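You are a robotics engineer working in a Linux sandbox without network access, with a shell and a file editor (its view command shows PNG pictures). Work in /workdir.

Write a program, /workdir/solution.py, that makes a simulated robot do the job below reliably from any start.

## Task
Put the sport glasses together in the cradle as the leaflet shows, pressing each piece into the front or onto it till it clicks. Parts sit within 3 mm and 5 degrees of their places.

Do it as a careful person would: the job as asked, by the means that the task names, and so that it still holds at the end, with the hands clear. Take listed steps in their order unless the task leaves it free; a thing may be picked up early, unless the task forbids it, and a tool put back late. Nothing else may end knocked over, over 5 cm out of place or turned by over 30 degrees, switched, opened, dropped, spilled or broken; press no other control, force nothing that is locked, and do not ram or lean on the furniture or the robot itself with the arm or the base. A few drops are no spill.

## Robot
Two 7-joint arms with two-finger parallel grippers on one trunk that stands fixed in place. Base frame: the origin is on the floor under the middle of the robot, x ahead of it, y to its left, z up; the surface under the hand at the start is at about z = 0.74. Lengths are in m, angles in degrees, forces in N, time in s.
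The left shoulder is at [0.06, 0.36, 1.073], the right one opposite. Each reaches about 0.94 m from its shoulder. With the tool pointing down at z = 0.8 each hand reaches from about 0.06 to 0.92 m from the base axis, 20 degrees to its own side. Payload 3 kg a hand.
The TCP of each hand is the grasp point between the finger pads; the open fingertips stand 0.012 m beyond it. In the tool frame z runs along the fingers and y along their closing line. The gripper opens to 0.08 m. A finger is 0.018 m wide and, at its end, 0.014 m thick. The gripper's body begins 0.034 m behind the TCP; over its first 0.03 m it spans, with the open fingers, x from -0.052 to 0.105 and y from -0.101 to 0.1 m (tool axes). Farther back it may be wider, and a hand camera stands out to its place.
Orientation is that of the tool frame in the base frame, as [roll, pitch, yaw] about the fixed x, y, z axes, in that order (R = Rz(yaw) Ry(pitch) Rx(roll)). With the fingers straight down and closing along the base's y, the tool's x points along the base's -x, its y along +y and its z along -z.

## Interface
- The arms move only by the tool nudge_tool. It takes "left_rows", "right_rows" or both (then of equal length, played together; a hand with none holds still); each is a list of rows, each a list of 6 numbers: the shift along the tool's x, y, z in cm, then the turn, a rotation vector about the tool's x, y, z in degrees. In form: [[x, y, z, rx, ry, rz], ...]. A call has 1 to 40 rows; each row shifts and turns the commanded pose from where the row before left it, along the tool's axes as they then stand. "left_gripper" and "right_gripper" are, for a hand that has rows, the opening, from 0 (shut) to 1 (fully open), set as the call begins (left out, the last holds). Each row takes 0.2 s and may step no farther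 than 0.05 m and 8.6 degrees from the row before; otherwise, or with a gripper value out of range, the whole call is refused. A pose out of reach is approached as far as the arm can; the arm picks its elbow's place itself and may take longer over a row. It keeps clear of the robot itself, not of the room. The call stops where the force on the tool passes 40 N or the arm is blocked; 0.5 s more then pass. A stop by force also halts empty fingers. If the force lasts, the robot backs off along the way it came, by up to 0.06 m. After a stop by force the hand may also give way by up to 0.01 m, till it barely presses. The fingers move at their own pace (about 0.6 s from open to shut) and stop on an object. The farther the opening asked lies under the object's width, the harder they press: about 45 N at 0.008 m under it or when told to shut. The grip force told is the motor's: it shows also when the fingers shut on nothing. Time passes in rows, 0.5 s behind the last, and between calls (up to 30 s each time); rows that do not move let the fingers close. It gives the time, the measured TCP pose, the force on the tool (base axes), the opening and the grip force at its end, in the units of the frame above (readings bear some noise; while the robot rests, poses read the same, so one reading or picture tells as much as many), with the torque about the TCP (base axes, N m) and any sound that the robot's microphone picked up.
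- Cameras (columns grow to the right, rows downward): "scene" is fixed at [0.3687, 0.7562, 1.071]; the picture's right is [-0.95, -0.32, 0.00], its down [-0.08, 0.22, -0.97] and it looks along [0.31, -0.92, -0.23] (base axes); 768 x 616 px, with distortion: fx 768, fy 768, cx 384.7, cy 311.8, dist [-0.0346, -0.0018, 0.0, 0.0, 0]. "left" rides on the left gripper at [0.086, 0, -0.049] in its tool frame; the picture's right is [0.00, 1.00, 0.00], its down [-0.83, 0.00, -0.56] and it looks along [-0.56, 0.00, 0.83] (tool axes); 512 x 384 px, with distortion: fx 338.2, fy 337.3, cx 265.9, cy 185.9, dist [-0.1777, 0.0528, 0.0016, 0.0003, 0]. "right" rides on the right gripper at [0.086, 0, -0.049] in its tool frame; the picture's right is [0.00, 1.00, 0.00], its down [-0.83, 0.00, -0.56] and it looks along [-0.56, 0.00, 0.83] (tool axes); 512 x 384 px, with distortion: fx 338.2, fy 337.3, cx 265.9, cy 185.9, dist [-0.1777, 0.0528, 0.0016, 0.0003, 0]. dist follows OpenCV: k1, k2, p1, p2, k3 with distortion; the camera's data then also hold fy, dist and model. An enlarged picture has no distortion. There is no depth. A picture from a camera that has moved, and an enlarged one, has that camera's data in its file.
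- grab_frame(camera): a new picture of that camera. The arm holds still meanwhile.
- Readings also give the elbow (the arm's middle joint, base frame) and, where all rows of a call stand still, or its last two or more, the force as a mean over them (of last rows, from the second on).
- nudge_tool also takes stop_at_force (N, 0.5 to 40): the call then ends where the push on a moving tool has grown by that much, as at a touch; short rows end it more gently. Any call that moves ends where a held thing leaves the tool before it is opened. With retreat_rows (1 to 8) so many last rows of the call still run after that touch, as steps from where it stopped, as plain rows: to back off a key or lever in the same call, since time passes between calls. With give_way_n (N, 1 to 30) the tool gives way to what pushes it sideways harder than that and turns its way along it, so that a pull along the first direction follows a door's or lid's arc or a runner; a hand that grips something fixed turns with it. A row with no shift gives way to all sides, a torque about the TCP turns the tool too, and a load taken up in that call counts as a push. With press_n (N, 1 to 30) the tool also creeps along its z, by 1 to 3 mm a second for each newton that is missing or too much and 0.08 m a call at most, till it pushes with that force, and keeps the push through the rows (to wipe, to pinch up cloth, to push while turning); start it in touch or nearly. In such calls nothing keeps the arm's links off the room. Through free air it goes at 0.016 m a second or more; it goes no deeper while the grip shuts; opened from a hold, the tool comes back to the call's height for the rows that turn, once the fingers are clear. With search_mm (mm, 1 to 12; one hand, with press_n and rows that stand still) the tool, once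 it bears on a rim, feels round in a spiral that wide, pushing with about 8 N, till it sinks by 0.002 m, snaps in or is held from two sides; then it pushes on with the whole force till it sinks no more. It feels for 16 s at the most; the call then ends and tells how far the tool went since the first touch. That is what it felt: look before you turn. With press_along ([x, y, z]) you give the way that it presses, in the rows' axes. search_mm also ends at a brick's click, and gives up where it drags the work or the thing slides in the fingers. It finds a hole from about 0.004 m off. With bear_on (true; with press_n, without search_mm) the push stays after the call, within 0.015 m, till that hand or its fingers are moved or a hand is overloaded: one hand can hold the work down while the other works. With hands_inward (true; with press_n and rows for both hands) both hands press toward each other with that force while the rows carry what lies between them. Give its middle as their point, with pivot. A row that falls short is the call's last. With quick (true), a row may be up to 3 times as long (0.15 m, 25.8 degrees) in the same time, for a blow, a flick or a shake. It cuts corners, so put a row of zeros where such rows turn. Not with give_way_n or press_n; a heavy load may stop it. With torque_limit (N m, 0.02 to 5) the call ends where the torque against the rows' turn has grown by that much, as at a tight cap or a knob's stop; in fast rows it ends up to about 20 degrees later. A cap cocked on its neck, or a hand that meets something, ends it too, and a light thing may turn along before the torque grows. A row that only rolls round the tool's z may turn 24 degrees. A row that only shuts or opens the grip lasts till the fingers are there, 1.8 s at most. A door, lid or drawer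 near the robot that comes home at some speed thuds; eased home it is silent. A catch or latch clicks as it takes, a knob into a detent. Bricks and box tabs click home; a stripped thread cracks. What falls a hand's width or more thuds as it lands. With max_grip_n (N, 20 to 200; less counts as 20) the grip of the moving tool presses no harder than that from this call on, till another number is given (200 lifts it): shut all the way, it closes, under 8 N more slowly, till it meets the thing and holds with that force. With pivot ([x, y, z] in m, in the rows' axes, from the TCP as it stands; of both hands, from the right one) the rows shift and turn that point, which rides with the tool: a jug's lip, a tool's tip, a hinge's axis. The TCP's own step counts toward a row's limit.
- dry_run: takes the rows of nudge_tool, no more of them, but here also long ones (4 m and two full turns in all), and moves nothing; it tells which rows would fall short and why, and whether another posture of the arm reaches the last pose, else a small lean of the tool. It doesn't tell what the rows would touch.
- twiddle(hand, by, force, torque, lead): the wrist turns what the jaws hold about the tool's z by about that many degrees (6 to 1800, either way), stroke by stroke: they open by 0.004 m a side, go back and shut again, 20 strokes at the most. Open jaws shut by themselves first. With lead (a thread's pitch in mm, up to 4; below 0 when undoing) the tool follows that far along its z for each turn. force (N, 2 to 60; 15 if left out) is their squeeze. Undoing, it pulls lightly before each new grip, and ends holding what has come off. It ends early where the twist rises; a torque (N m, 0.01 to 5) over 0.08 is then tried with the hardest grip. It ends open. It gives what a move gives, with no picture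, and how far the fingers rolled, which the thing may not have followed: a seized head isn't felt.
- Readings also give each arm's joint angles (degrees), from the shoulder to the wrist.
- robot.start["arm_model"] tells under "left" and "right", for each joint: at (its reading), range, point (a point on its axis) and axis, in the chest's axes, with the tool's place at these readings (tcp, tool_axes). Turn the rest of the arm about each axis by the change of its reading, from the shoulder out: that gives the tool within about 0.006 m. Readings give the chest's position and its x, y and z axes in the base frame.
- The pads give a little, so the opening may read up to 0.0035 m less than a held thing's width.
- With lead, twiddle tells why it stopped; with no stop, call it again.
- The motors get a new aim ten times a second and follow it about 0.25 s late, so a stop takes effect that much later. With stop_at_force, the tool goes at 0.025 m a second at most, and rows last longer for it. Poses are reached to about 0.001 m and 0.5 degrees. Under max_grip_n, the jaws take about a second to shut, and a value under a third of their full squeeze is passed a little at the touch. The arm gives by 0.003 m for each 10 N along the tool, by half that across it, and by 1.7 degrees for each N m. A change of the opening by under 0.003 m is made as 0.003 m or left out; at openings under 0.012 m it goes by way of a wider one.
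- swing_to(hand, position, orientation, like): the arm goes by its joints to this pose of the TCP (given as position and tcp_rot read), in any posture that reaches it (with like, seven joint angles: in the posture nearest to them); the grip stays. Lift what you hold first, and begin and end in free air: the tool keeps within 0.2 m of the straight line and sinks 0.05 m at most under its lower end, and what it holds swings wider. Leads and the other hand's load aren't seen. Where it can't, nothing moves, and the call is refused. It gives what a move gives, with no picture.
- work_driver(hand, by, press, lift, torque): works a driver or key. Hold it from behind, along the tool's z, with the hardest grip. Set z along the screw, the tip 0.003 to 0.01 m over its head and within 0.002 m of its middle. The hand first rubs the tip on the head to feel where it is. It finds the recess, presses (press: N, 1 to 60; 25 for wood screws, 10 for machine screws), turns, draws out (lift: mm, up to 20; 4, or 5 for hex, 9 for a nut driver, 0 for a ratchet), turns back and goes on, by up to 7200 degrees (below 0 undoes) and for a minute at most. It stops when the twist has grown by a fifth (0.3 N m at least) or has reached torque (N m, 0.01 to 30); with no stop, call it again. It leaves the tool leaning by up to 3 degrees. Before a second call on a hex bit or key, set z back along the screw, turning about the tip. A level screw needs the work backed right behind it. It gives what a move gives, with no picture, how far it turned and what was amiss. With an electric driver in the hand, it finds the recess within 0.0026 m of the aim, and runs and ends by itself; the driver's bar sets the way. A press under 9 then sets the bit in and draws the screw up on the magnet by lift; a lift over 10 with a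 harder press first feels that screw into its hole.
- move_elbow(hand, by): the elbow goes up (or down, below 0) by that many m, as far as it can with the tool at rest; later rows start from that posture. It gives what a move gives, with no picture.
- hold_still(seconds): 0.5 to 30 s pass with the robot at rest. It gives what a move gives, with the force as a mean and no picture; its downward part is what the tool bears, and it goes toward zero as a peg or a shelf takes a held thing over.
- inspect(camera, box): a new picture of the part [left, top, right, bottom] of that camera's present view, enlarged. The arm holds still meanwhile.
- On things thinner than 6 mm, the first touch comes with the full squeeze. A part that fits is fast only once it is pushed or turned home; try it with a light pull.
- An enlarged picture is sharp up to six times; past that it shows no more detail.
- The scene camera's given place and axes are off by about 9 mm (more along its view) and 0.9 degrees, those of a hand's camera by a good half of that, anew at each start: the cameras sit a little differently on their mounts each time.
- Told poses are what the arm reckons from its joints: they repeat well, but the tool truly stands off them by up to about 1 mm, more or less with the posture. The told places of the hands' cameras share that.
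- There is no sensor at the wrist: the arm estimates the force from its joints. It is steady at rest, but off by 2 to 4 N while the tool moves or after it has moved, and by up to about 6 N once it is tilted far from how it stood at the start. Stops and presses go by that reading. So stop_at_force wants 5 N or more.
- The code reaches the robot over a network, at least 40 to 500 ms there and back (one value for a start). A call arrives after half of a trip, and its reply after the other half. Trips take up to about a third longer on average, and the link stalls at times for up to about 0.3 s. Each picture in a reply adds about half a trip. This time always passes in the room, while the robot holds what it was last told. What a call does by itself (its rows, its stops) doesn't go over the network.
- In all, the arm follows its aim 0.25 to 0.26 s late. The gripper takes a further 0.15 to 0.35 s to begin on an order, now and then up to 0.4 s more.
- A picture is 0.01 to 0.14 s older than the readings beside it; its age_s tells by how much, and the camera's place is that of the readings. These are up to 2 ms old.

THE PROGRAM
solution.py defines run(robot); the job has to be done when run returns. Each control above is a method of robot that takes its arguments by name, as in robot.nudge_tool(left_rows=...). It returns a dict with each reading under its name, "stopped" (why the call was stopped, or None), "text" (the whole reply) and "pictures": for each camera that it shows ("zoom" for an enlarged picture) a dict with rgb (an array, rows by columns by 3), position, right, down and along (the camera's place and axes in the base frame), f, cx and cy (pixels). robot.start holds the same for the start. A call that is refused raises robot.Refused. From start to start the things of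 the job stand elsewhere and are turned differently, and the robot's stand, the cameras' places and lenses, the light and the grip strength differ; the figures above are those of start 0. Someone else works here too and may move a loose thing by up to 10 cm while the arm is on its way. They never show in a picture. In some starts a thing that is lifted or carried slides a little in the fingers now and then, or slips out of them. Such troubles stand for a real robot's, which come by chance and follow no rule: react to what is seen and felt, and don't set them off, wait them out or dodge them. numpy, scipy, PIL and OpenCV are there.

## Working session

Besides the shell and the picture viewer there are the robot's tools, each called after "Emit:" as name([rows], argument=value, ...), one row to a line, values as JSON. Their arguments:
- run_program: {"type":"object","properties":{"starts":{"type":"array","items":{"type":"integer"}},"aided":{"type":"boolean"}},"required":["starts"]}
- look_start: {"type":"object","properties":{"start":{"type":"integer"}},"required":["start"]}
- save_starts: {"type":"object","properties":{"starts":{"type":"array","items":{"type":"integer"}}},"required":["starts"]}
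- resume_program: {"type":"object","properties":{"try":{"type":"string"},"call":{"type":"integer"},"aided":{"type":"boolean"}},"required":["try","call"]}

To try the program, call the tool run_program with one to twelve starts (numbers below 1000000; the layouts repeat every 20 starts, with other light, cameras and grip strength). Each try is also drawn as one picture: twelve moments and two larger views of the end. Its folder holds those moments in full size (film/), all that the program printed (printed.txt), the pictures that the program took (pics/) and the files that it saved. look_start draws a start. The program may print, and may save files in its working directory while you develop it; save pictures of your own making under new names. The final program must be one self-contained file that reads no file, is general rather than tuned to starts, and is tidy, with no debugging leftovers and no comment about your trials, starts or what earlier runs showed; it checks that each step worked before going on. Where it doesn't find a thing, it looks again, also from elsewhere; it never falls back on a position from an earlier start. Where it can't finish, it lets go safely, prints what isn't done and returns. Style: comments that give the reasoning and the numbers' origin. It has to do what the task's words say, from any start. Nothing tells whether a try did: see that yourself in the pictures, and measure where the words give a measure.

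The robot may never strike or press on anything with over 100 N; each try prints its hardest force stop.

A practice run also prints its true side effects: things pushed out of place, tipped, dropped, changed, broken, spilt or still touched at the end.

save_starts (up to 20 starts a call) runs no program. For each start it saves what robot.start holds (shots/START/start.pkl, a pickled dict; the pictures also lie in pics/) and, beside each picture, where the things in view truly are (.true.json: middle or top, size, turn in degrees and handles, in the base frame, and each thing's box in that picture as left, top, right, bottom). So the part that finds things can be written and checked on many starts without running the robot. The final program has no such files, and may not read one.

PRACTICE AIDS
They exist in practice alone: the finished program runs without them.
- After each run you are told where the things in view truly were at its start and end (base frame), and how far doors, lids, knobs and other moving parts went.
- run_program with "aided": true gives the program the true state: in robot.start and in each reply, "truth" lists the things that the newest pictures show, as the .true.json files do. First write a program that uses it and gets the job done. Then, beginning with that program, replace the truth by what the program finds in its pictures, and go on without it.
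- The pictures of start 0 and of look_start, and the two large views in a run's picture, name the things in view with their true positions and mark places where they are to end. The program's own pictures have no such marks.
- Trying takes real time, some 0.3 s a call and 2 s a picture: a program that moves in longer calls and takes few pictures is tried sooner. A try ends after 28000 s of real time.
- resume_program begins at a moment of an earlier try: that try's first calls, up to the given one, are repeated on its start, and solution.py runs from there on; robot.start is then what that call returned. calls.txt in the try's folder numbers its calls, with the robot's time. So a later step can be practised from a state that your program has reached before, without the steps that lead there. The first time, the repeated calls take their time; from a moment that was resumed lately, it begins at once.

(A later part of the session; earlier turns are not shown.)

```bash
cd /workdir/dev; cat parts.py bench.py
```

```text
# ---------------------------------------------------------------- the parts

def prism(loop, z0, z1):
    return np.vstack([np.c_[loop, np.full(len(loop), float(z))] for z in (z0, z1)])


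def grown(loop, by):
    along = np.roll(loop, -1, 0) - loop
    along /= np.linalg.norm(along, axis=1)[:, None]
    along += np.roll(along, 1, 0)
    return loop + by * along[:, ::-1] * (1, -1) / np.linalg.norm(along, axis=1)[:, None]


LENS = np.array([
    (21.3, -16.2), (22.5, -13.8), (24, -8.6), (25.6, 3.5), (26, 9.4), (25.8, 13.9), (25.2, 17), (24.3, 17.9),
    (21.8, 19.1), (16, 20.05), (6, 20.5), (-4, 20.55), (-13, 20.25), (-18, 19.9), (-23, 19), (-25.2, 17.8),
    (-25.95, 15.2), (-25.7, 10), (-24.8, 4), (-23, -4.4), (-21.4, -9.5), (-19.6, -13.6), (-17.9, -15.9),
    (-15.6, -17.75), (-12.8, -19), (-8.8, -19.9), (-2.5, -20.5), (4.5, -20.55), (11, -20.2), (15.8, -19.3),
    (19.3, -18)])
HALF_FRONT = [block(-1, 70, 19, 27.45, 0, 4.45), block(60, 70, -16.8, 20, 0, 4.45),
              prism(grown(LENS, 4.05) + (37.2, -2.9), 0, 4.45),
              rounded_block((8.9, 44.2, 12.5), 1.8) + (70.55, 5.3, 6.25), block(26, 42, 22.3, 24.3, 4, 10.2)]


def free_edges(p):
    """Which points of the front's outline no fitted piece can hide or mimic."""
    return (p[:, 1] > 22) | (p[:, 1] < -16) | (abs(p[:, 0]) > 71) | (p[:, 1] < 2) & (abs(p[:, 0]) < 30)


def section(x, y, z, thick, wide, bevel=0.8):
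    return np.vstack([rectangle(-thick / 2, thick / 2, bevel - wide / 2, wide / 2 - bevel, 0),
                      rectangle(bevel - thick / 2, thick / 2 - bevel, -wide / 2, wide / 2, 0)]) + (x, y, z)


SHAFT = [section(0, 0, 8, 3.9, 11.1), section(1.35, 0, 58.6, 3.6, 10), section(-2.45, -2, 89.8, 3.6, 8.5),
         section(-6.9, -6, 108.5, 3.6, 7)]
STUB = np.vstack([section(-6.9, -6, 108, 3.5, 5.6, 0), section(-6.9, -6, 129.4, 3.5, 5.6, 0),
                  section(-6.9, -6, 130.2, 1.9, 4, 0)])
TEMPLE = [block(-1.95, 1.95, -4, 4, 0.3, 8.5), *map(np.vstack, zip(SHAFT, SHAFT[1:])), STUB]
SHIELD = [block(-1.45, 1.45, -6, 6, 0.3, 8.6),
          prism([(9, 8.2), (-12, 8.2), (-12, 19.3), (-9.7, 24), (-2.5, 37.1), (1.5, 40.1), (5, 41.2), (8, 40.7),
                 (9, 38.5)], -1.45, 1.45)[:, [2, 0, 1]]]


class Piece:
    """A piece of the kit.
    solids   convex bodies that give its outline, each by its corners
    bulk     boxes round it, 1 mm wider; by default one box round all
    holds    boxes whose faces along the given axis the jaws may take, each with a cost;
             from 2 on they serve only to fetch the piece
    mate, seat, travel   what it goes into, its pose there and the length of the way in
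    let_go   how far above the seat the hand must get it; below 0, it has room to slide in the jaws
    hole     the size of the hole in its foot, if it looks the same either way up"""

    def __init__(self, name, colour, solids, bulk=None, holds=(), pose=None, side=1, mate=None, seat=(0, 0, 0),
                 travel=6.0, let_go=-2.0, hole=None, wobble=0.0, squeeze=200, only=None, post=None):
        mirror = np.diag([side, 1, 1, 1.0])
        self.name, self.colour, self.mate, self.hole, self.post = name, colour, mate, hole, post
        self.travel, self.let_go, self.wobble, self.squeeze = travel, let_go, wobble, squeeze
        self.solids = [apply(mirror, solid) for solid in solids]
        self.outlines = [Outline(self.solids, colour.feature, colour.least, only=only)]
        self.corners = np.vstack(self.solids)
        low, high = self.corners.min(0), self.corners.max(0)
        self.middle, self.size = (low + high) / 2, high - low
        self.bulk = mirror @ np.array(bulk) if bulk else np.array([box(*np.c_[low, high].ravel())])
        self.holds = [(axis, mirror @ faces, cost) for axis, faces, cost in holds]
        self.seat = shift(*apply(mirror, seat))
        self.foot = np.array([0, 0, low[2]])
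        self.lies = pose            # where it was last seen or put
        self.sure = pose is not None
        self.fast = False           # clicked in
        self.failed = []            # tool poses at which a grip has come to nothing

    def pose(self):
        return self.home() if self.fast else self.lies

    def home(self):
        return self.mate.pose() @ self.seat


def the_kit():
    """The cradle, and the pieces in the leaflet's order. Sizes and the places of the board's fixed
    stands were measured in calibrated pictures; the pads and ear grips may lie anywhere."""
    pins = [box(u - r, u + r, v - r, v + r, SLAB, 20) for u, v, r in ((13, 34.3, 4), (79, 8, 4), (60, -25, 4), (0, -17, 7))]
    cradle = Piece("cradle", WHITE, [block(-95, 95, -45, 45, 0, SLAB)], pose=np.eye(4),
                   bulk=[box(-96, 96, -46, 46, 0, 12), box(-86, 86, -36, 40, 0, SLAB), *mirrored(pins)])
    cradle.outlines = CRADLE
    front = Piece("front", RED, [solid * (side, 1, 1) for solid in HALF_FRONT for side in (1, -1)],
                  bulk=mirrored([box(0, 70, -28.5, 28.5, 0, 4.45), box(65.1, 76, -17.8, 28.4, 0, 12.5),
                                 box(25, 43, 21.3, 25.3, 0, 10.5), box(8.5, 13.5, -7.5, -2.5, 0, 10.6)]),
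                  holds=[(0, faces, 0) for faces in mirrored([box(66.1, 75, -2, 12, 5, 12)])],
                  pose=shift(-172.3, 99.8, 12), mate=cradle, seat=(0, 3, SLAB), let_go=-0.7, only=free_edges)
    sides = (-1, 1)
    lenses = [Piece("lens", BLUE, [prism(LENS, -1, 1)], holds=[(1, box(-6, 8, -20.5, 20.5, -1, 1), 0)],
                    pose=shift(-185 + 42.5 * side, -16.3, 15), side=side, mate=front, seat=(37.2, -2.9, 2.6),
                    travel=11.5, let_go=11.5, squeeze=20) for side in sides]
    nose_pads = [Piece("nose pad", WHITE, [rounded_block((7.2, 15, 10.9), 3.1)],
                       holds=[(0, box(-3.6, 3.6, -4.4, 4.4, -5.3, 5.3), 0), (1, box(0, 0, -7.5, 7.5, -5.3, 5.3), 0.3),
                              (2, box(-3.3, 3.3, -6, 6, -5.5, 5.5), 0)],
                       side=side, mate=front, seat=(11, -4.95, 9.95), hole=(3.2, 3.2)) for side in sides]
    brow_pads = [Piece("brow pad", BLACK, [rounded_block((43.8, 7.85, 10.8), 2.4)],
                       holds=[(0, box(-22, 22, -1, 1, -5.3, 5.3), 0.3), (1, box(-8, 8, -4, 4, -5.3, 5.3), 0),
                              (2, box(-10, 10, -3.8, 3.8, -5.5, 5.5), 0),
                              *((axis, end, 2) for axis in (1, 2) for end in mirrored([box(12, 21, -4, 4, -5.5, 5.5)]))],
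                       side=side, mate=front, seat=(34, 23.3, 9.95), hole=(16, 2.2)) for side in sides]
    shields = [Piece("side shield", BLACK, SHIELD, bulk=[box(-2.5, 2.5, -13, 10, 0, 41.2)],
                     holds=[(0, box(-1.45, 1.45, -6, 8, 22, 36), 0), (1, box(-1.4, 1.4, -12, 9, 9, 19), 1.5)],
                     pose=shift(185 + 42.5 * side, 15.5, 2.2), side=side, mate=front, seat=(70.5, -5.9, 4.5),
                     travel=8, wobble=1, only=lambda p: p[:, 2] > 8.1) for side in sides]
    temples = [Piece("temple", RED, TEMPLE,
                     bulk=[box(-3, 4.2, -6.5, 6.5, 0, 60), box(-5.3, 4.2, -7.3, 6, 60, 90),
                           box(-9.7, 0.4, -10.5, 3.3, 90, 108), box(-9.7, -4.1, -9.8, -2.2, 108, 130.2)],
                     holds=[(axis, box(-8.65, -5.15, -8.8, -3.2, 114, 125), 0.5 * axis) for axis in (0, 1)],
                     pose=shift(185 + 42.5 * side, 95.5, 2.3), side=side, mate=front, seat=(70.5, 16.6, 4.5),
                     travel=8, wobble=3, only=lambda p: p[:, 2] > 20) for side in sides]
    ear_grips = [Piece("ear grip", YELLOW, [rounded_block((8.4, 11.8, 29.8), 3.2)],
                       holds=[(0, box(-4.2, 4.2, -2.7, 2.7, -9, 9), 0), (1, box(-0.8, 0.8, -6, 6, -9, 9), 0),
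                              (2, box(-3.5, 3.5, -5, 5, -15, 15), 0.5)],
                       side=side, mate=front, seat=(63.6, 10.6, 127.5), travel=22, hole=(3.6, 5.8), post=temple)
                 for side, temple in zip(sides, temples)]
    return cradle, [front, *lenses, *nose_pads, *brow_pads, *shields, *temples, *ear_grips]


def stand(u, v, wide, deep, high):
    return [box(x - wide / 2 - 1, x + wide / 2 + 1, v - deep / 2 - 1, v + deep / 2 + 1, 0, high) for x in u]


GROUND = [box(-400, 900, -330, 600, -60, TABLE), box(*BOARD, -20, 0)]
# The stands of the front, lenses, shields, temples and ear grips; the jobs next door on the left and right.
FIXTURES = [*stand((-240.5, -104.5), 100, 10, 76, 12), *stand((-227.5, -142.5), -16, 26, 26, 13.5),
            *stand((142.5, 227.5), 15.5, 21, 37, 10), *stand((142.5, 227.5), 95.5, 25, 33, 20),
            *stand((142.5, 227.5), -57, 6, 8, 14), box(-900, -335, -60, 400, TABLE, 110),
            box(320, 900, 270, 500, TABLE, 260)]


# ---------------------------------------------------------------- getting about

HOVER = 45.0        # the height over a grip or a place from which the hand looks and comes down
LEVEL = np.array([(turn(z=yaw) @ face)[:3, :3] for yaw in range(0, 360, 4)
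                  for face in (turn(), turn(x=90), turn(x=180), turn(x=-90), turn(y=90), turn(y=-90))])
ASKEW = Rotation.from_quat(np.random.default_rng(0).normal(size=(8000, 4))).as_matrix()


def levelled(T):
    """The nearest attitude with one axis upright."""
    axis = T[:3, np.argmax(np.abs(T[2, :3]))]
    hinge = np.cross(axis * np.sign(axis[2]), (0, 0, 1))
    return turn(*unit(hinge) * np.degrees(np.arcsin(np.linalg.norm(hinge)))) @ pose_of((0, 0, 0), T)


class Bench:
    """What is known of the workplace, and the moves and looks in it. One arm works at a time."""

    def __init__(self, robot):
        readings = dict(robot.start)
        self.arms = [Arm(robot, side, readings) for side in ("left", "right")]
        self.cradle, self.pieces = the_kit()
        self.leaflet = shift(0, 165, TABLE)     # its foot; till it is measured, right behind the board
        self.held, self.hold = None, None       # the piece in the hand, and its pose in the tool's frame
        self.overview = []

    def set_up(self):
        left, right = self.arms
        right.move(self.parking(right))
        left.rebase(locate_kit(left))
        calibrate(left)
        right.rebase(inv(right.kit) @ left.kit)
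        self.use(right)
        calibrate(right)
        self.survey(0)
        foot = Outline([rectangle(-200, 170, 0, 100, 0)], warmth, 0.03, only=lambda p: p[:, 1] < 1)
        view = self.arm.picture()
        found = [fit([view], [foot], shift(0, v, TABLE), (0, 30, 0, 0, 0, 8), 35) for v in (190, 230)]
        leaflet, share, _ = max(found, key=lambda f: f[1])
        if share > 0.5:
            self.leaflet = leaflet

    @staticmethod
    def parking(arm):
        return pose_of((-400 * arm.sign, -250, 450), attitude())

    def known(self, but=None):
        return [piece for piece in (self.cradle, *self.pieces)
                if piece.lies is not None and piece is not but and piece is not self.held]

    def room(self, but=None):
        """All that a hand has to keep clear of, but for the other hand."""
        leaflet = self.leaflet @ turn(x=-30) @ box(-260, 240, -5, 40, 0, 310)
        return np.array([*GROUND, *FIXTURES, leaflet, *(b for p in self.known(but) for b in p.pose() @ p.bulk)])

    def load(self):
        return self.hold @ self.held.bulk if self.held else ()

    def route(self, arm, goal, opening):
        """The lowest free way to a pose: up, across and down."""
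        other = self.arms[arm is self.arms[0]]
        room = [*self.room(), *other.boxes(self.parking(other), 80)]
        load = self.load()

        def air(A, B):
            return clearance([b for T in [A] + arm.line(A, B, 10, 4) for b in arm.boxes(T, opening, load)], room)[0]

        ways = [[raised(T, max(height - T[2, 3], 0)) for T in (arm.aim, goal)] for height in (0, 70, 110, 170, 230, 300)]
        # Those that pass near the wrist's flip come last.
        for up, over in sorted(ways, key=lambda way: -min(19, *(arm.wrist(T)[2] for T in arm.line(*way)))):
            if air(over, goal) >= 0 and air(up, over) > 8 and arm.reaches(up, over, goal, alone=arm is not self.arm):
                return up, over, goal
        return None

    def park(self):
        """Take the hand away. High up there, a wound-up arm has room to swing back."""
        arm, parking = self.arm, self.parking(self.arm)
        way = self.route(arm, parking, arm.width())
        if way:
            arm.move(*way)
        else:
            arm.play(arm.line(arm.aim, raised(arm.aim, 380 - arm.aim[2, 3])))
        if arm.wound_up() or not way:
            arm.swing(parking)
        if gap(arm.aim, parking)[0] > 30:
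            raise Trouble("the %s arm can't make room" % arm.side)

    def use(self, arm):
        if arm is not self.arm:
            self.park()
            self.arm = arm

    def unwind(self):
        if self.arm.wound_up():
            self.park()

    def go(self, arm, goal, opening=None):
        self.use(arm)
        way = self.route(arm, goal, arm.width() if opening is None else opening)
        if way is None:
            raise Trouble("the %s arm finds no way" % arm.side)
        if opening is not None and abs(opening - arm.width()) > 3:
            arm.move(way[0])
            arm.play([arm.aim] * 3, opening)
        arm.move(*way)

    def recover(self, trouble):
        """After any trouble: note whether the hand is empty, and get it clear."""
        print("Trying again:", trouble)
        arm, piece = self.arm, self.held
        arm.play([arm.aim] * 3)
        if piece and arm.width() < 0.8:
            below = apply(arm.pose() @ self.hold, piece.middle)[:2]
            piece.lies, self.held = resting(piece, below, turn(y=90) if piece.wobble else turn()), None
        if clearance(arm.boxes(raised(arm.aim, -10), arm.width(), self.load()), self.room())[0] < 8:
            arm.play(arm.line(arm.aim, raised(arm.aim, 35), 10))
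        self.unwind()

    # -- looking

    def without_others(self, view, piece):
        """A view with the floor, the leaflet and other things of the piece's colour ruled out."""
        view = copy.copy(view)
        ground = view.on_level(np.indices(view.hidden.shape[::-1]).T, TABLE)
        behind = apply(inv(self.leaflet), ground)
        view.hidden = view.hidden | ((ground[..., 0] < -295) | (ground[..., 1] < -225)
                                     | (behind[..., 1] > -3) & (behind[..., 0] < 205))
        for other in self.known(piece):
            alike = other.colour is piece.colour and other.sure
            if alike or other.fast and other.mate is piece and other.let_go < 0:
                for solid in other.solids:
                    view.hide(apply(other.pose(), solid), (1 + 2 * alike) * view.scale(other.pose()[:3, 3]).clip(1, 10))
        for solid in self.held.solids if self.held else ():
            view.hide(apply(view.tool @ self.hold, solid), 8)
        return view

    def survey(self, turn_no):
        """Take pictures of all the table, from another place at each turn."""
        aside, yaw = ((40, 0), (-120, 0), (200, 0), (0, 25), (80, -25))[turn_no]
        arm = self.arms[aside > 0] if abs(aside) > 100 else self.arm
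        self.overview = []
        for aim, row in ((-70, -115), (60, 105)):
            self.go(arm, arm.viewpoint((aside, aim, 0), 500, yaw, 10), 80)
            self.overview += [arm.picture(rectangle(u - 130, u + 130, row - 120, row + 120, 0))
                              for u in (-180, 50, 280) if abs(u - aside) < 350]

    def sightings(self, piece):
        """Places where the overview shows about as much of the piece's colour as it has, the likeliest first."""
        found = []
        for view in self.overview:
            scale = view.scale(view.on_level(np.array(view.hidden.shape[::-1]) / 2, 0))
            for patch in blobs(self.without_others(view, piece), piece.colour, 3.2 * scale):
                place = view.on_level(patch.mean(0), 2)
                area = cv2.contourArea(cv2.convexHull(patch)) / view.scale(place) ** 2
                odd = abs(np.log((area + 1) / np.prod(np.sort(piece.size)[1:])))
                if odd < 1.3 and place[0] < 480 and place[1] < 260:
                    found.append((odd, place))
        places = []
        for _, place in sorted(found, key=lambda f: f[0]):
            if all(np.linalg.norm(place - other) > 20 for other in places):
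                places.append(place)
        return places[:4]

    def look(self, piece, place, earlier=(), axis=None):
        """An enlarged picture of a place with nothing in the way, from another side than the earlier
        ones, and along an axis if one is given."""
        self.unwind()
        radius = np.linalg.norm(piece.size) / 2
        room = self.room(piece)
        options = []
        arms = [self.arm] if self.held else self.arms
        distances = [d for d in (160, 230, 320) if d > 2.6 * radius]
        for arm, yaw, tilt, distance in itertools.product(arms, range(0, 360, 30), (-18, 0, 20), distances):
            T = arm.viewpoint(place, distance, yaw, tilt)
            camera = T @ arm.mount
            cost = arm.strain(T) + distance / 60 + abs(tilt + 10) / 40 + 1.5 * (arm is not self.arm)
            if cost < np.inf and clearance(arm.boxes(T, arm.width(), self.load()), room)[0] > 8:
                ray = camera @ box(-1, 1, -1, 1, 30, distance - 6)
                cost += 8 * np.mean(clearance([ray], room, AROUND * radius * 0.7, 1) < 0)
                cost += sum(12 * max(camera[:3, 2] @ view.pose[:3, 2] - 0.6, 0) for view in earlier)
                cost += 0 if axis is None else 25 * max(0.65 - abs(camera[:3, 2] @ axis), 0)
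                options.append((cost, arm, T))
        for _, arm, T in sorted(options, key=lambda option: option[0])[:20]:
            if self.route(arm, T, arm.width()):
                self.go(arm, T)
                return arm.picture(place + block(-1, 1, -1, 1, -0.3, 0.3) * (radius + 4))
        raise Trouble("the %s can't be looked at" % piece.name)

    def measure(self, piece, place):
        """Find out whether and how a piece lies at a place."""
        views, patches, axis = [], [], None
        for _ in range(5):
            view = self.without_others(self.look(piece, place, views, axis), piece)
            scale, pixel = view.scale(place), tuple(view.project(place))
            near = [patch for patch in blobs(view, piece.colour, 2 * scale)
                    if cv2.pointPolygonTest(cv2.convexHull(patch), pixel, True) > -8 * scale]
            if not near:
                return False
            views.append(view)
            patches.append(max(near, key=cv2.contourArea))
            if len(views) < 3:
                continue
            found = []
            for attitudes, count, tilt in ((LEVEL, 8, 0), (ASKEW, 12, 10)):
                for guess in guesses(views[-3:], patches[-3:], piece.corners, attitudes, count):
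                    T, share, _ = fit(views[-3:], piece.outlines, guess, (2, 2, 2, tilt, tilt, 10), 3)
                    found.append((share - 0.08 * (tilt > 0), T))    # two more freedoms fit a little better anyway
            share, T = max(found, key=lambda f: f[0])
            if share < 0.35:
                return False
            place, axis = apply(T, piece.middle), T[:3, 2] if piece.hole else None
            if piece.hole:
                T = hole_down(piece, T, views)
            if share > 0.6 and T is not None:
                piece.lies, piece.sure = T, True
                return True
        return False

    def find(self, piece):
        """Look for a piece where it was last, then all over the table."""
        if piece.lies is not None:
            if self.measure(piece, apply(piece.lies, piece.middle)):
                return
            self.overview = []
        for turn_no in range(-1, 5):
            try:
                if turn_no >= 0:
                    self.survey(turn_no)
                if any(self.measure(piece, place) for place in self.sightings(piece)):
                    return
            except Trouble as trouble:
                self.recover(trouble)
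        raise Lost("the %s was not found" % piece.name)

    def check(self, piece, view=None):
        """Measure anew, from where the hand is, a piece that should lie about where it was."""
        if view is None:
            view = self.arm.picture(apply(piece.lies, piece.corners), 14)
        view = self.without_others(view, piece)
        # A piece in a slot can lean but not turn.
        in_slot = piece.wobble and piece.lies[2, 2] > 0.95
        spread = (3, 3, 0, piece.wobble, piece.wobble, 0) if in_slot else (3, 3, 0, 0, 0, 4)
        found = []
        for aside, reach in ((AROUND[0], 2), (AROUND[0], 9), *((5 * way, 4) for way in AROUND)):
            found.append(fit([view], piece.outlines, shift(*aside) @ piece.lies, spread, reach))
            if found[-1][1] > 0.85:
                break
        T, share, _ = max(found, key=lambda f: f[1])
        piece.sure = share > 0.45
        if piece.sure:
            piece.lies = T
        return piece.sure


def hole_down(piece, T, views):
    """Of the two poses with the same outline, the one with the hole at the foot, or None if the views
    don't tell. A hole's walls may be lit or dark, but they differ by over a third of the face's
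    brightness; a plain face differs by under a sixth, once its even shading is taken off."""
    grid = np.array([(x, y, 1) for x, y in itertools.product(np.linspace(-0.5, 0.5, 21), repeat=2)])
    upside_down = 0.0
    for view in views:
        facing = unit(view.pose[:3, 3] - T[:3, 3]) @ T[:3, 2]
        face = fit([view], piece.outlines, T, (1, 1, 0, 0, 0, 0), 2)[0]
        pixels = view.project(apply(face, grid * (*np.add(piece.hole, 1.4), np.sign(facing) * piece.size[2] / 2)))
        if abs(facing) > 0.4 and view.shows(pixels).all():
            grey = sample(cv2.GaussianBlur(view.rgb.mean(-1), (0, 0), 0.15 * view.scale(T[:3, 3])), pixels)
            rest = grey - grid @ np.linalg.lstsq(grid, grey, rcond=None)[0]
            upside_down += facing * (min(np.ptp(np.percentile(rest, (3, 97))) / np.percentile(grey, 90), 0.5) - 0.25)
    if abs(upside_down) < (0.08 if len(views) < 5 else 0.01):
        return None
    return T @ turn(x=180) if upside_down > 0 else T
```

```bash
cd /workdir/dev; cat plan.py; cat dbg.py
```

```text
# ---------------------------------------------------------------- choosing a grip

Plan = namedtuple("Plan", "arm grip width opening goal")
Grip = namedtuple("Grip", "pose width opening offsets costs")
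OFFSETS = np.array([(x, 0, z) for x in np.arange(-16, 16.1, 0.5) for z in np.arange(-17, 0, 0.5)])


def resting(piece, spot, axes):
    """The pose of a piece with its middle over a spot and its lowest point on the board."""
    T = pose_of((0, 0, 0), axes)
    return shift(*spot - apply(T, piece.middle)[:2], -apply(T, piece.corners)[:, 2].min()) @ T


class Planner:
    """Finds the next grip on a piece. If no single grip takes it to its seat, it is stood on its foot
    on the board; failing that, it is laid there so that the next grip can do one or the other."""

    def __init__(self, bench, piece):
        self.bench, self.piece, self.room = bench, piece, bench.room(piece)
        self.out_of_reach, self.prospects = [], {}
        self.hinge = np.eye(3)[np.argmax(piece.size[:2])]
        # The hand can't lean by a full right angle. But a pad falls over only from 32 degrees on,
        # so it may be let go 13 degrees short.
        self.tips = [(0, turn()), (0.5, turn(*13 * self.hinge)), (0.5, turn(*-13 * self.hinge))]
        # Two spots on the empty front of the board, near its middle and far from loose pieces.
        others = [other.pose()[:2, 3] for other in bench.known(piece)]
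        spots = [np.array([u, v]) for u in range(-200, 201, 40) for v in (-155, -120)]
        spots.sort(key=lambda spot: 0.15 * abs(spot[0]) + 0.2 * spot[1]
                   - min(110, *(np.linalg.norm(spot - other) for other in others)))
        spots = spots[0], next(spot for spot in spots if np.linalg.norm(spot - spots[0]) > 70)
        self.places = [(0.3 * k, spot, turn(z=yaw)) for k, spot in enumerate(spots) for yaw in range(0, 360, 45)]

    def grips(self, lies, pose, fetching):
        """The free grips that are square to a pose, which the piece takes on as the jaws shut. Each has a
        tool pose in the piece's frame, and the offsets from it at which the pads still bite, with a
        cost that grows as they cover less of the faces."""
        piece, square = self.piece, pose is lies
        before, after = (np.array([*self.room, *T @ piece.bulk]) for T in (lies, pose))
        for axis, faces, dislike in (hold for hold in piece.holds if fetching or hold[2] < 2):
            width = 2 * abs(faces[axis, axis])
            points = np.insert(list(itertools.product(np.linspace(-1, 1, 9), repeat=2)), axis, 0, 1) @ faces[:3, :3]
            for closing, angle in itertools.product((np.eye(3)[axis], -np.eye(3)[axis]), range(0, 360, 5)):
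                ahead = np.roll(closing, 1)
                G = shift(*faces[:3, 3]) @ turn(*closing * angle)
                G[:3, :3] = G[:3, :3] @ np.column_stack([np.cross(closing, ahead), closing, ahead])
                T = pose @ G
                if slant(T) > SLANT:
                    continue
                x, _, z = np.moveaxis(points @ G[:3, :3] - OFFSETS[:, None], -1, 0)
                bite = np.minimum(FINGER - np.abs(x), FINGER - np.abs(z - TIP + FINGER)).clip(0)
                good = ((bite.max(1) > min(1.9, 0.6 * piece.size.min())) & (square | (abs(OFFSETS[:, 0]) < 6))
                        & self.free(T, [*fingers(width + 3), *HAND], after, OFFSETS))
                offsets, costs = OFFSETS[good], dislike - 2 * np.log(np.sqrt(bite[good]).mean(1))
                costs += 0 if square else (offsets[:, 0] / 3) ** 2
                for air in (6, 2.5) if square else (6, 14, 22):
                    if not len(offsets):
                        break
                    opening = min(width + 2 * air, 80)
                    free = self.free(T, fingers(opening), before, offsets)
                    if free.any():
                        yield Grip(G, width, opening, offsets[free], costs[free] + (air < 6))
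                    offsets, costs = offsets[~free], costs[~free]

    @staticmethod
    def free(T, boxes, room, offsets):
        return clearance(T @ np.array(boxes), room, offsets @ T[:3, :3].T, 1) > 0.25

    def reaches(self, arm, start, end):
        """Ask the robot, and remember which end it refused."""
        if any(arm is who and gap(T, pose)[0] < 30 and gap(T, pose)[1] < 4
               for who, T in self.out_of_reach for pose in (start, end)):
            return False
        taking, idle = (raised(start, HOVER), start, raised(start, 100)), arm is not self.bench.arm
        if arm.reaches(*taking, raised(end, HOVER), end, alone=idle):
            return True
        self.out_of_reach.append((arm, end if arm.reaches(*taking, alone=idle) else start))
        return False

    def transfer(self, lies, goals, pose=None, fetching=False):
        """The best way to take the piece in one grip to one of some goals, each with a cost."""
        pose = lies if pose is None else pose
        options = []
        for grip in self.grips(lies, pose, fetching):
            likely = grip.pose @ shift(*grip.offsets[np.argmin(grip.costs)])
            start = pose @ likely
            again = 2 * sum(gap(start, T)[0] < 25 and gap(start, T)[1] < 20 for T in self.piece.failed)
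            for arm in self.bench.arms:
                effort = arm.strain(start) + again + 0.3 * (arm is not self.bench.arm)
                for cost, goal in goals if effort < np.inf else ():
                    end = goal @ likely
                    if slant(end) <= SLANT and abs(end[2, 1]) < 0.2:
                        options.append((cost + effort + arm.strain(end), arm, grip, goal))
        # An option is queued by the least it can cost; the true cost is worked out when it heads the queue.
        queue = [(cost + grip.costs.min(), k, None) for k, (cost, _, grip, _) in enumerate(options) if cost < np.inf]
        heapq.heapify(queue)
        while queue:
            _, k, offset = heapq.heappop(queue)
            cost, arm, grip, goal = options[k]
            if offset is None:
                end = raised(goal @ grip.pose, 0.3)
                hand = [*inv(end) @ np.array(arm.boxes(end, grip.width + 6)), *fingers(grip.width)]
                costs = np.where(self.free(end, hand, self.room, grip.offsets), grip.costs, np.inf)
                offset = grip.offsets[np.argmin(costs)]
                start = pose @ grip.pose @ shift(*offset)
                if costs.min() < np.inf and clearance([b for h in range(0, 121, 20) for b in arm.boxes(
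                        raised(start, h), grip.opening)], self.room)[0] > 0:
                    heapq.heappush(queue, (cost + costs.min() + (fetching and self.outlook(goal)), k, offset))
                continue
            start, end = (T @ grip.pose @ shift(*offset) for T in (pose, goal))
            if self.reaches(arm, start, end):
                return Plan(arm, inv(lies) @ start, grip.width if pose is lies else None, grip.opening,
                            goal @ inv(pose) @ lies)
        return None

    def to_seat(self, lies):
        seat = raised(self.piece.home(), self.piece.let_go - 0.3)
        return self.transfer(lies, [(0, seat @ turn(z=yaw)) for yaw in ((0, 180) if self.piece.hole else (0,))])

    def to_foot(self, lies):
        if self.piece.hole and self.piece.size[2] < 15 and on_board(self.piece, lies) and abs(lies[2, 2]) < 0.5:
            return self.transfer(lies, [(cost + extra, resting(self.piece, spot, yaw @ tip))
                                        for cost, spot, yaw in self.places for extra, tip in self.tips])
        return None

    def outlook(self, goal):
        """The cost of laying the piece where the next grip gets it no further."""
        lies = resting(self.piece, apply(goal, self.piece.middle)[:2], levelled(goal))
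        key = tuple(np.round(lies[:3, 2:].ravel(), 1))
        if key not in self.prospects:
            self.prospects[key] = 0 if self.to_foot(lies) or self.to_seat(lies) else 8
        return self.prospects[key]

    def to_board(self, lies):
        piece, level = self.piece, levelled(lies)
        goals = [(cost + 3, resting(piece, spot, yaw @ level)) for cost, spot, yaw in self.places]
        if piece.size[2] > piece.size.min() and level[2, 2] < 0.5:
            goals += [(cost + extra, resting(piece, spot, yaw @ turn(*way * self.hinge) @ tip))
                      for (cost, spot, yaw), way in itertools.product(self.places, (90, -90))
                      for extra, tip in self.tips[:3 if level[2, 2] < -0.5 else 1]]
        # If no grip is square to the piece, another will do: the jaws turn it as they shut.
        squared = (pose_of(apply(lies, piece.middle), turn(z=yaw) @ level) @ shift(*-piece.middle)
                   for yaw in sorted(range(-56, 57, 8), key=abs))
        plans = (self.transfer(lies, goals, pose, True) for pose in (lies, *squared))
        plan = next(filter(None, plans), None)
        if plan is None:
            raise Trouble("no grip on the %s is free" % piece.name)
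        return plan


def on_board(piece, T):
    return gap(levelled(T), T)[1] < 6 and abs(apply(T, piece.corners)[:, 2].min()) < 2.5


def plan_step(bench, piece, to_seat=True):
    """The next grip on a piece, and whether it takes it to its seat."""
    lowest = apply(piece.lies, piece.corners)[:, 2].min()
    if on_board(piece, piece.lies) and (piece.hole or lowest < 0):
        piece.lies = resting(piece, apply(piece.lies, piece.middle)[:2], levelled(piece.lies))
    elif lowest < TABLE:
        piece.lies = raised(piece.lies, TABLE - lowest)
    planner = Planner(bench, piece)
    plan = planner.to_seat(piece.lies) if to_seat else None
    return (plan, True) if plan else (planner.to_foot(piece.lies) or planner.to_board(piece.lies), False)


# ======================= development only
import pickle, sys, time, base64, zlib
_LOG=open('log.txt','w'); _N=[0]; _CALL=[0]; _T0=time.time(); _TRUTH=[None]
np.set_printoptions(precision=2,suppress=True,linewidth=200)
def log(*a):
    print(*a,file=_LOG,flush=True)
def six(T): return np.r_[T[:3,3],rotvec(T)].round(2)
def tool6(T): return np.r_[T[:3,3],angles_of(T)].round(2)
class Spy:
    def __init__(s,r): s._r=r; s.start=r.start; s.Refused=r.Refused; _TRUTH[0]=r.start.get('truth')
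    def __getattr__(s,n):
        f=getattr(s._r,n)
        def g(**k):
            _CALL[0]+=1
            r=f(**k)
            if n=='dry_run' and any('fall short' in a for a in r): log('   dry #%d'%_CALL[0],str({a:b for a,b in r.items() if a not in('text','truth','pictures')})[:400])
            if 'search_mm' in k: log('   SEARCH',r['text'][-700:].replace('\n',' | ') if not r.get('truth') else str({a:b for a,b in r.items() if not a.startswith(('left_','right_','chest','text','truth','pict'))}))
            if n=='swing_to': log('   SWING #%d'%_CALL[0],r[k['hand']+'_joint angles'],r['stopped'])
            if r.get('truth'): _TRUTH[0]=r['truth']
            return r
        return g
_pic=Arm.picture
def _picture(self,*a,**k):
    v=_pic(self,*a,**k); n='p%04d'%_CALL[0]; v.name=n
    cv2.imwrite(n+'.png',v.rgb[:,:,::-1].clip(0,255).astype(np.uint8))
    pickle.dump(dict(tool=v.tool,mount=self.mount,kit=self.kit,f=v.focus,c=v.centre,dist=v.dist,hidden=np.packbits(v.hidden),side=self.side,white=self.white,width=self.width(),truth=_TRUTH[0]),open(n+'.pkl','wb'))
    log('   pic',n,self.side,sys._getframe(1).f_code.co_name)
    return v
Arm.picture=_picture
_play=Arm.play
def _play2(self,poses,opening=None,**k):
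    r=_play(self,poses,opening,**k)
    extra={a:str(b)[:110] for a,b in r.items() if not a.startswith(('left','right','chest','stopped in','stops so')) and a not in('text','pictures','truth','time_s') and b is not None}
    log('   #%d t=%.0f'%(_CALL[0],r['time_s']),self.side[0],sys._getframe(1).f_code.co_name,len(poses),'to',tool6(poses[-1]),'err',(self.pose()[:3,3]-poses[-1][:3,3]).round(1),'F',self.force().round(1),'w %.1f'%self.width(),r[self.side+'_finger_force'],k or '',str(extra)[:260] if extra else '')
    print(_CALL[0],self.sign,*r[self.side+'_joint angles'],*np.round(self.wrist(self.pose())[1:]),round(self.twist(self.pose())),*tool6(self.pose()).round(),file=_JL,flush=True)
    return r
_JL=open('joints.txt','w')
Arm.play=_play2
_reaches=Arm.reaches
def _reaches2(self,*g,**k):
    r=_reaches(self,*g,**k)
    if not r: log('   NOREACH',self.side[0],[list(tool6(T).round().astype(int)[:5].tolist()) for T in g[1::3]],'twist',[round(self.twist(T)) for T in g[1::3]])
    return r
Arm.reaches=_reaches2
_fit=fit
def fit(views,outlines,T,*a,**k):
    r=_fit(views,outlines,T,*a,**k)
    f=sys._getframe(1)
    while f.f_code.co_name[0]=='<': f=f.f_back
    if f.f_code.co_name not in('measure','hole_down'): log('   fit',f.f_code.co_name,[getattr(v,'name','') for v in views],six(T),'by',np.r_[r[0][:3,3]-T[:3,3],rotvec(r[0]@inv(T))].round(2),'share %.2f'%r[1])
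    _FITS.append(([getattr(v,'name','') for v in views],f.f_code.co_name,getattr(f.f_locals.get('piece'),'no',None),r[0],r[1]))
    return r
_FITS=[]; _JOB=[None]
def tru(piece):
    J=_JOB[0]; c=apply(J.arm.pose()@J.hold if J.held is piece else piece.pose(),piece.middle) if piece.lies is not None else np.zeros(3)
    C=[(apply(inv(J.arm.kit),np.array(t['centre'])*1000),t) for t in _TRUTH[0] or [] if piece.name in t['name']]
    if not C: return ''
    p,t=min(C,key=lambda x:np.linalg.norm(x[0]-c))
    return 'TRUE-est %s tilt %s yaw %.0f'%((p-c).round(1),t['tilt'],t['yaw']-heading(J.arm.kit[:3,0]))
def _wrap(cls,name):
    f=getattr(cls,name)
    def g(self,*a,**k):
        piece=a[0] if a and isinstance(a[0],Piece) else self.held
        log('>',name,piece.name if piece else '','#%d'%_CALL[0])
        if name in('feel_in','lay_in'): log('SEAT',tool6(a[1]))
        try: r=f(self,*a,**k)
        except Exception as e: log('<!',name,repr(e)[:200]); raise
        log('<',name,six(r) if isinstance(r,np.ndarray) else r,six(piece.lies) if piece and piece.lies is not None else '',tru(piece) if piece and name in('measure','check','check_hold') else '')
        pickle.dump(_FITS,open('fits.pkl','wb'))
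        return r
    setattr(cls,name,g)
for _n in 'measure check check_hold pick put_down feel_in rub_in lay_in press_lens push park insert recover survey handle sight_post'.split(): _wrap(Job,_n)
_plan=plan_step
def plan_step(J,p,*a):
    st=dict(arms=[{k:v for k,v in a.__dict__.items() if k not in('robot','readings')} for a in J.arms],arm=J.arms.index(J.arm),leaflet=J.leaflet,
        pieces=[{k:getattr(q,k) for k in('lies','sure','fast','failed')} for q in (J.cradle,*J.pieces)],no=p.no)
    pickle.dump(st,open('state%04d.pkl'%_CALL[0],'wb')); c=_CALL[0]; t=time.time()
    pl,fin=_plan(J,p,*a)
    log('PLAN #%d'%c,p.name,pl.arm.side[0],tool6(p.lies@pl.grip).round(),'->',tool6(pl.goal@pl.grip).round(),'G',pl.grip[:3,3].round(1),'w %s %.1f'%(pl.width,pl.opening),fin,'dry %d %.1fs'%(_CALL[0]-c,time.time()-t))
    return pl,fin
_init=Job.__init__
def _init2(self,robot):
    _init(self,robot); _JOB[0]=self
    for i,p in enumerate(self.pieces): p.no=i
    self.cradle.no=-1
Job.__init__=_init2
_run=run
def run(robot):
    robot=Spy(robot)
    if robot.start['time_s']>1:
        path=open('/workdir/dev/resume.txt').read().strip(); st=pickle.load(open(path,'rb')); _CALL[0]=int(path[-8:-4])
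        robot.start=dict(robot.start,pictures={a['side']:a['lens'] for a in st['arms']})
        J=Job(robot)
        for a,d in zip(J.arms,st['arms']): a.__dict__.update(d)
        for a,d in zip((J.cradle,*J.pieces),st['pieces']): a.__dict__.update(d)
        J.arm=J.arms[st['arm']]; J.leaflet=st['leaflet']
        if 'resumed' in globals(): return resumed(J,st['no'])
        for p in J.pieces[st['no']:]: J.handle(p)
        return J.park()
    try: _run(robot)
    except Exception: import traceback; print(traceback.format_exc()[-500:])
    finally: print('calls',_CALL[0],'real %.0f'%(time.time()-_T0),''.join(p.name[0] if p.fast else '-' for p in _JOB[0].pieces[1:]))
```

```bash
cd /workdir/dev; cat job.py; cat lg.sh show.py; cat build.sh
```

```text
# ---------------------------------------------------------------- the job

# Where to try a piece round its seat: a honeycomb of 1.1 mm, for the chamfers catch from 0.8 mm off.
SPOTS = 1.1 * np.vstack([AROUND, 1.73 * apply(turn(z=30), AROUND[1:]), 2 * AROUND[1:]])


class Job(Bench):

    def pick(self, piece, plan):
        """Look at the piece from right over the grip, take it and lift it."""
        arm, planned = plan.arm, piece.lies @ plan.grip
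        piece.failed.append(planned)
        self.go(arm, raised(planned, HOVER), plan.opening)
        if not self.check(piece):
            raise Trouble("the %s is not where it was" % piece.name)
        T = piece.lies @ plan.grip
        if gap(planned, T)[0] > 2.5 or gap(planned, T)[1] > 4:
            piece.failed.pop()
            return False
        # Come down along the pads. Fingertips that are to skim the ground feel for it.
        up = unit((0, 0, 1) - T[:3, 1] * T[2, 1])
        skims = clearance(T @ np.array(fingers(plan.opening)), GROUND)[0]
        beyond = 5.0 * (skims < 1.5)
        aim = arm.creep(T, [shift(*up * height) @ T for height in (24, 12, 4)])
        short = arm.touch(shift(*up * -beyond) @ aim) - beyond
        piece.sure = False
        if short > 3:
            raise Trouble("the fingers met something over the %s" % piece.name)
        if beyond:
            T = raised(T, short + skims)
            arm.move(raised(arm.aim, 0.4))
        arm.jaws(0, max_grip_n=piece.squeeze)
        x, _, z = (inv(arm.pose()) @ T)[:3, 3]
        # The pads give by up to 3.5 mm, as stated.
        if arm.width() < 0.8 or plan.width and not -3.6 < arm.width() - plan.width < 1.5:
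            arm.jaws(plan.opening)
            raise Trouble("the jaws missed the %s" % piece.name)
        hold = shift(x, 0, z) @ inv(plan.grip)
        self.overview = []
        # A piece that jams in its stand would take the board along, from 16 N on.
        if arm.touch(raised(arm.aim, 20), 10, 2) > 2:
            arm.jaws(plan.opening)
            raise Trouble("the %s is stuck" % piece.name)
        self.held, self.hold = piece, hold
        arm.move(raised(arm.aim, HOVER - 20), step=15)
        self.check_grip()
        piece.failed.pop()
        return True

    def check_grip(self):
        if self.arm.width() < 0.8:
            raise Trouble("the %s slipped out" % self.held.name)

    def check_hold(self, hover):
        """See how the piece's foot sits in the jaws, against the plain board before the cradle. One picture
        can't tell a shift along the line of sight, so the likeliest cause counts unless it fits badly: a temple
        swings about the pads, a lens slides along them, anything else slides down."""
        arm, piece = self.arm, self.held
        foot = apply(hover @ self.hold, piece.foot)
        behind = foot - self.sight(hover) * foot[2]
        self.go(arm, shift(y=-70 - behind[1]) @ hover)
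        self.check_grip()
        T, high = arm.pose() @ self.hold, piece.foot[2] + (10 if piece.wobble else 40)
        view = arm.picture(apply(T, piece.corners[piece.corners[:, 2] < high]), 18)
        outline = Outline(piece.solids, piece.colour.feature, piece.colour.least, only=lambda p: p[:, 2] < high)
        closing = view.tool[:3, 1]
        across = unit(np.cross(closing, T[:3, 2]))
        pads = pose_of(apply(view.tool, (0, 0, 6)), np.column_stack([across, closing, np.cross(across, closing)]))
        likely = {"temple": (0, 0.3, 0, 1, 4, 0.3), "lens": (4, 0.5, 0.3, 1, 0.5, 2)}.get(piece.name, (0.3, 0.5, 1, 1, 0.3, 0.5))
        found = []
        for (doubt, spread), reach in itertools.product(((0, likely), (0.2, (4, 0.5, 4, 1, 8, 2))), (2, 5, 12, 20)):
            seen, share, _ = fit([view], [outline], T, spread, reach, pads)
            found.append((share - doubt - 0.01 * gap(T, seen)[0], seen))
        share, seen = max(found, key=lambda f: f[0])
        if share > 0.3:
            self.hold = inv(view.tool) @ seen

    def sight(self, T):
        """The way from the held piece's foot to the camera, for each mm of height; upright if it is nearly level."""
        way = unit((T @ self.arm.mount)[:3, 3] - apply(T @ self.hold, self.held.foot))
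        return way / way[2] if way[2] > 0.4 else np.array([0, 0, 1.0])

    def release(self, piece):
        arm = self.arm
        piece.lies, self.held = arm.pose() @ self.hold, None
        arm.jaws(arm.width() + 6.5)
        arm.move(raised(arm.aim, 25), step=9)
        arm.move(raised(arm.aim, HOVER - 25))

    def put_down(self, piece, goal):
        T = goal @ inv(self.hold)
        self.go(self.arm, raised(T, HOVER))
        self.arm.touch(raised(self.arm.creep(T, [raised(T, 32), raised(T, 21)]), -10))
        self.release(piece)
        piece.lies = goal

    def lower(self, piece, T):
        """Bring the held piece's foot down to a touch. Gives the height at which the tool stays over a pose."""
        stops = [raised(T, piece.travel + height) for height in (14, 8, 5, 2.5)]
        height = self.arm.touch(raised(self.arm.creep(T, stops, apply(self.hold, piece.foot)), -5), 8) - 5
        self.check_grip()
        return height

    def push(self):
        """Press straight down, and tell whether it clicked. Push fits take up to 25 N, as stated."""
        arm, clicks = self.arm, self.arm.clicks
        for force in (27, 33):
            arm.play([raised(arm.aim, arm.pose()[2, 3] - arm.aim[2, 3])])      # the force counts from a slack arm
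            arm.touch(raised(arm.aim, -38), force)
            if arm.clicks > clicks:
                return True
        return False

    def feel_in(self, piece, T):
        """Lower the held piece till it enters its seat, and push it home. A tall piece would swing in
        the jaws or tip the glasses if it were rubbed about, so it is lifted and tried at spots all round."""
        arm, clicks, spots = self.arm, self.arm.clicks, list(SPOTS)
        for _ in range(len(spots) + 2):
            height = self.lower(piece, shift(*spots[0]) @ T)
            if height > piece.travel + 2:
                # The foot is lower than it seemed, so it is farther along the line of sight.
                T = shift(*self.sight(T) * (height - piece.travel)) @ T
            elif T[2, 3] > 100 and height > piece.travel - 3:
                spots.append(spots.pop(0))
            else:
                if height > piece.travel - 3:
                    self.rub_in(arm.pose()[2, 3] - 2.2)
                return arm.clicks > clicks or height > -4.5 and self.push()
            arm.move(raised(arm.aim, 5))
        return False

    def rub_in(self, depth):
        """Rub the piece on the rim in widening circles till the tool drops under a depth. Aiming 4.5 mm too
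        low makes the arm a spring of 9 N. Each circle ends at the middle, so the loose cradle isn't dragged off."""
        arm, middle, clicks = self.arm, self.arm.aim, self.arm.clicks
        for count, radius in enumerate(np.arange(1.0, 3.5, 0.35)):
            pressed = raised(middle, arm.pose()[2, 3] - middle[2, 3] - 4.5)
            circle = [shift(*radius * turn(z=angle + 140 * count)[:3, 0]) @ pressed for angle in range(0, 440, 36)]
            arm.play([pressed, *circle, pressed])
            if arm.pose()[2, 3] < depth or arm.clicks > clicks:
                break

    def sight_post(self, piece, seat, hover):
        """Measure the seat on the end of a fitted temple, from two places beside each other."""
        stub, views = piece.post.solids[-1], []
        for aside in (-35, 35):
            self.arm.move(raised(hover, 15) @ shift(y=aside))
            views.append(self.without_others(self.arm.picture(apply(piece.post.pose(), stub), 10), piece.post))
        outline = Outline(piece.post.solids[-2:], RED.feature, RED.least, only=lambda p: p[:, 2] > 105)
        T, share, _ = fit(views, [outline], piece.post.pose(), (4, 4, 2, 0, 0, 0), 6, slack=0)
        if share < 0.5:
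            raise Trouble("the temple's end was not seen")
        return T @ inv(piece.post.pose()) @ seat

    def lay_in(self, piece, T):
        """Lower the front or a lens as far as it or the fingers can go, and let go."""
        if self.lower(piece, T) > max(piece.let_go, 0) + 3:
            raise Trouble("the %s did not go in" % piece.name)
        self.release(piece)
        piece.lies = piece.home()

    def press_lens(self, piece):
        """Press on a lens with the shut fingers; if it sits on the rim, rub it into its seat."""
        arm, clicks = self.arm, self.arm.clicks
        poses = [pose_of(apply(piece.home(), (0, 0, 1)), attitude(yaw, tilt)) @ shift(-FINGER if tilt else 0, 0, -TIP)
                 for yaw in range(0, 360, 30) for tilt in (0, -15)]
        poses = [T for T in poses if clearance(arm.boxes(raised(T, 3), 0), self.room(piece))[0] > 0]
        for T in sorted(poses, key=lambda T: arm.strain(T) + 30 * T[2, 2]):
            if self.route(arm, raised(T, HOVER), 0):
                self.go(arm, raised(T, HOVER), 0)
                arm.touch(raised(arm.creep(T, [raised(T, 12)]), -5))
                if not self.push():
                    self.rub_in(arm.pose()[2, 3] - 1.5)
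                    self.push()
                arm.move(raised(T, HOVER), step=15)
                break
        return arm.clicks > clicks

    def insert(self, piece, plan):
        arm = self.arm
        twin = turn(z=180 * (gap(piece.home(), plan.goal)[1] > 90))

        def tool_for(seat):
            return seat @ twin @ inv(self.hold)

        self.check_hold(raised(tool_for(piece.home()), HOVER))
        end = raised(tool_for(piece.home()), max(piece.let_go, 0) + 1.5)
        if clearance(arm.boxes(end, arm.width()), self.room())[0] < -1.5:
            raise Trouble("the %s has slid too far in the jaws" % piece.name)
        self.go(arm, raised(tool_for(piece.home()), HOVER))
        self.check_grip()
        if not piece.post and not self.check(piece.mate):
            raise Trouble("the %s is not where it was" % piece.mate.name)
        T = tool_for(self.sight_post(piece, piece.home(), arm.aim) if piece.post else piece.home())
        if piece.mate is self.cradle:
            self.lay_in(piece, T)
            if not self.check(piece, self.look(piece, piece.lies[:3, 3])) or gap(piece.lies, piece.home())[0] > 3:
                raise Trouble("the front does not lie in the cradle")
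            return
        if piece.let_go > 0:
            self.lay_in(piece, T)
        if not (self.press_lens(piece) if piece.let_go > 0 else self.feel_in(piece, T)):
            raise Trouble("the %s did not click" % piece.name)
        piece.fast = piece.sure = True
        if self.held:
            self.release(piece)

    def handle(self, piece, to_seat=True):
        """Take a piece to its seat, grip by grip, or just to the front of the board. After two misses a
        piece is put back and gripped anew, unless it can't stand by itself."""
        misses = 0
        for _ in range(14):
            try:
                for thing in (self.cradle, self.pieces[0], piece):
                    if not thing.sure and thing is not self.held:
                        self.find(thing)
                if not self.held:
                    misses = 0
                    self.unwind()
                    plan, seats = plan_step(self, piece, to_seat)
                    if not self.pick(piece, plan):
                        continue
                if misses >= 2 and not piece.wobble:
                    self.put_down(piece, piece.lies)
                elif seats:
                    return self.insert(piece, plan)
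                else:
                    self.put_down(piece, plan.goal)
                    if not to_seat:
                        return self.find(piece)
            except Trouble as trouble:
                misses += 1
                self.recover(trouble)
                if piece.fast:
                    return
        raise Lost("the %s could not be fitted" % piece.name)

    def assemble(self):
        self.set_up()
        # All loose pieces are found first, for each is in the way of the others.
        for piece in self.pieces:
            if not piece.sure:
                self.find(piece)
        ear_grips = [piece for piece in self.pieces if piece.post]
        for piece in self.pieces:
            # Fitted temples keep the hand, which is 210 mm wide, from what lies near them.
            for ear_grip in ear_grips if piece is ear_grips[0].post else ():
                if any(np.linalg.norm((ear_grip.lies - other.home())[:2, 3]) < 140 for other in ear_grips):
                    self.handle(ear_grip, to_seat=False)
            self.handle(piece)

    def leave(self):
        """Put down what is still in the hand, and take the hand away."""
        try:
            if self.held:
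                self.put_down(self.held, self.held.lies)
            self.park()
        except Trouble as trouble:
            print("The hand is not parked:", trouble)


def run(robot):
    job = Job(robot)
    try:
        job.assemble()
    except (Trouble, Lost, robot.Refused) as reason:
        print("Giving up: %s. Not fitted: %s." % (reason, ", ".join(p.name for p in job.pieces[1:] if not p.fast)))
    job.leave()
#!/bin/bash
# lg.sh rundir from to : compact log between call numbers
awk -v a=$2 -v b=$3 '{ if (match($0,/#[0-9]+/)) n=substr($0,RSTART+1,RLENGTH-1)+0; if (n>=a && n<=b) print }' /workdir/runs/$1/log.txt | sed -E "s/ +/ /g; s/\[ /[/g; s/ \]/]/g; s/'stopped': .stopped in row [0-9]+ \([a-z]+ hand\): the force on the tool changed by as much[^']*'?/STOP/; s/\{'stop_at_force': ([0-9.]+)\}/f\1/; s/ t=[0-9]+//; s/(fit [a-z_]+) \[.(p[0-9]+).\] \[[^]]*\]/\1 \2/; s/\. / /g; s/-0 /0 /g" | cut -c1-${4:-170}
# show.py scale cols run:n ... : pictures with the best fitted model (run like 18_2)
from off import *
cr,P=the_kit(); P=P+[cr]; ims=[]
for a in sys.argv[3:]:
    if ':' in a: r,a=a.split(':'); r='/workdir/runs/%03d_start%s'%(int(r.split('_')[0]),r.split('_')[1]); F=pickle.load(open(r+'/fits.pkl','rb'))
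    v=load(r,int(a)); C=[f for f in F if v.name==f[0][-1] and f[2] is not None]
    if C: f=max(C,key=lambda f:f[4]); ims.append(draw(v,P[f[2]].outlines,f[3],sc=float(sys.argv[1])))
    else: ims.append(draw(v,sc=float(sys.argv[1])))
mont(ims,int(sys.argv[2]))
#!/bin/bash
# build.sh extra... : modules + dbg + extras -> solution.py
cd /workdir; (for m in $(cat dev/mods) dbg "$@"; do cat dev/$m.py; done) > solution.py; python3 -m py_compile solution.py
```

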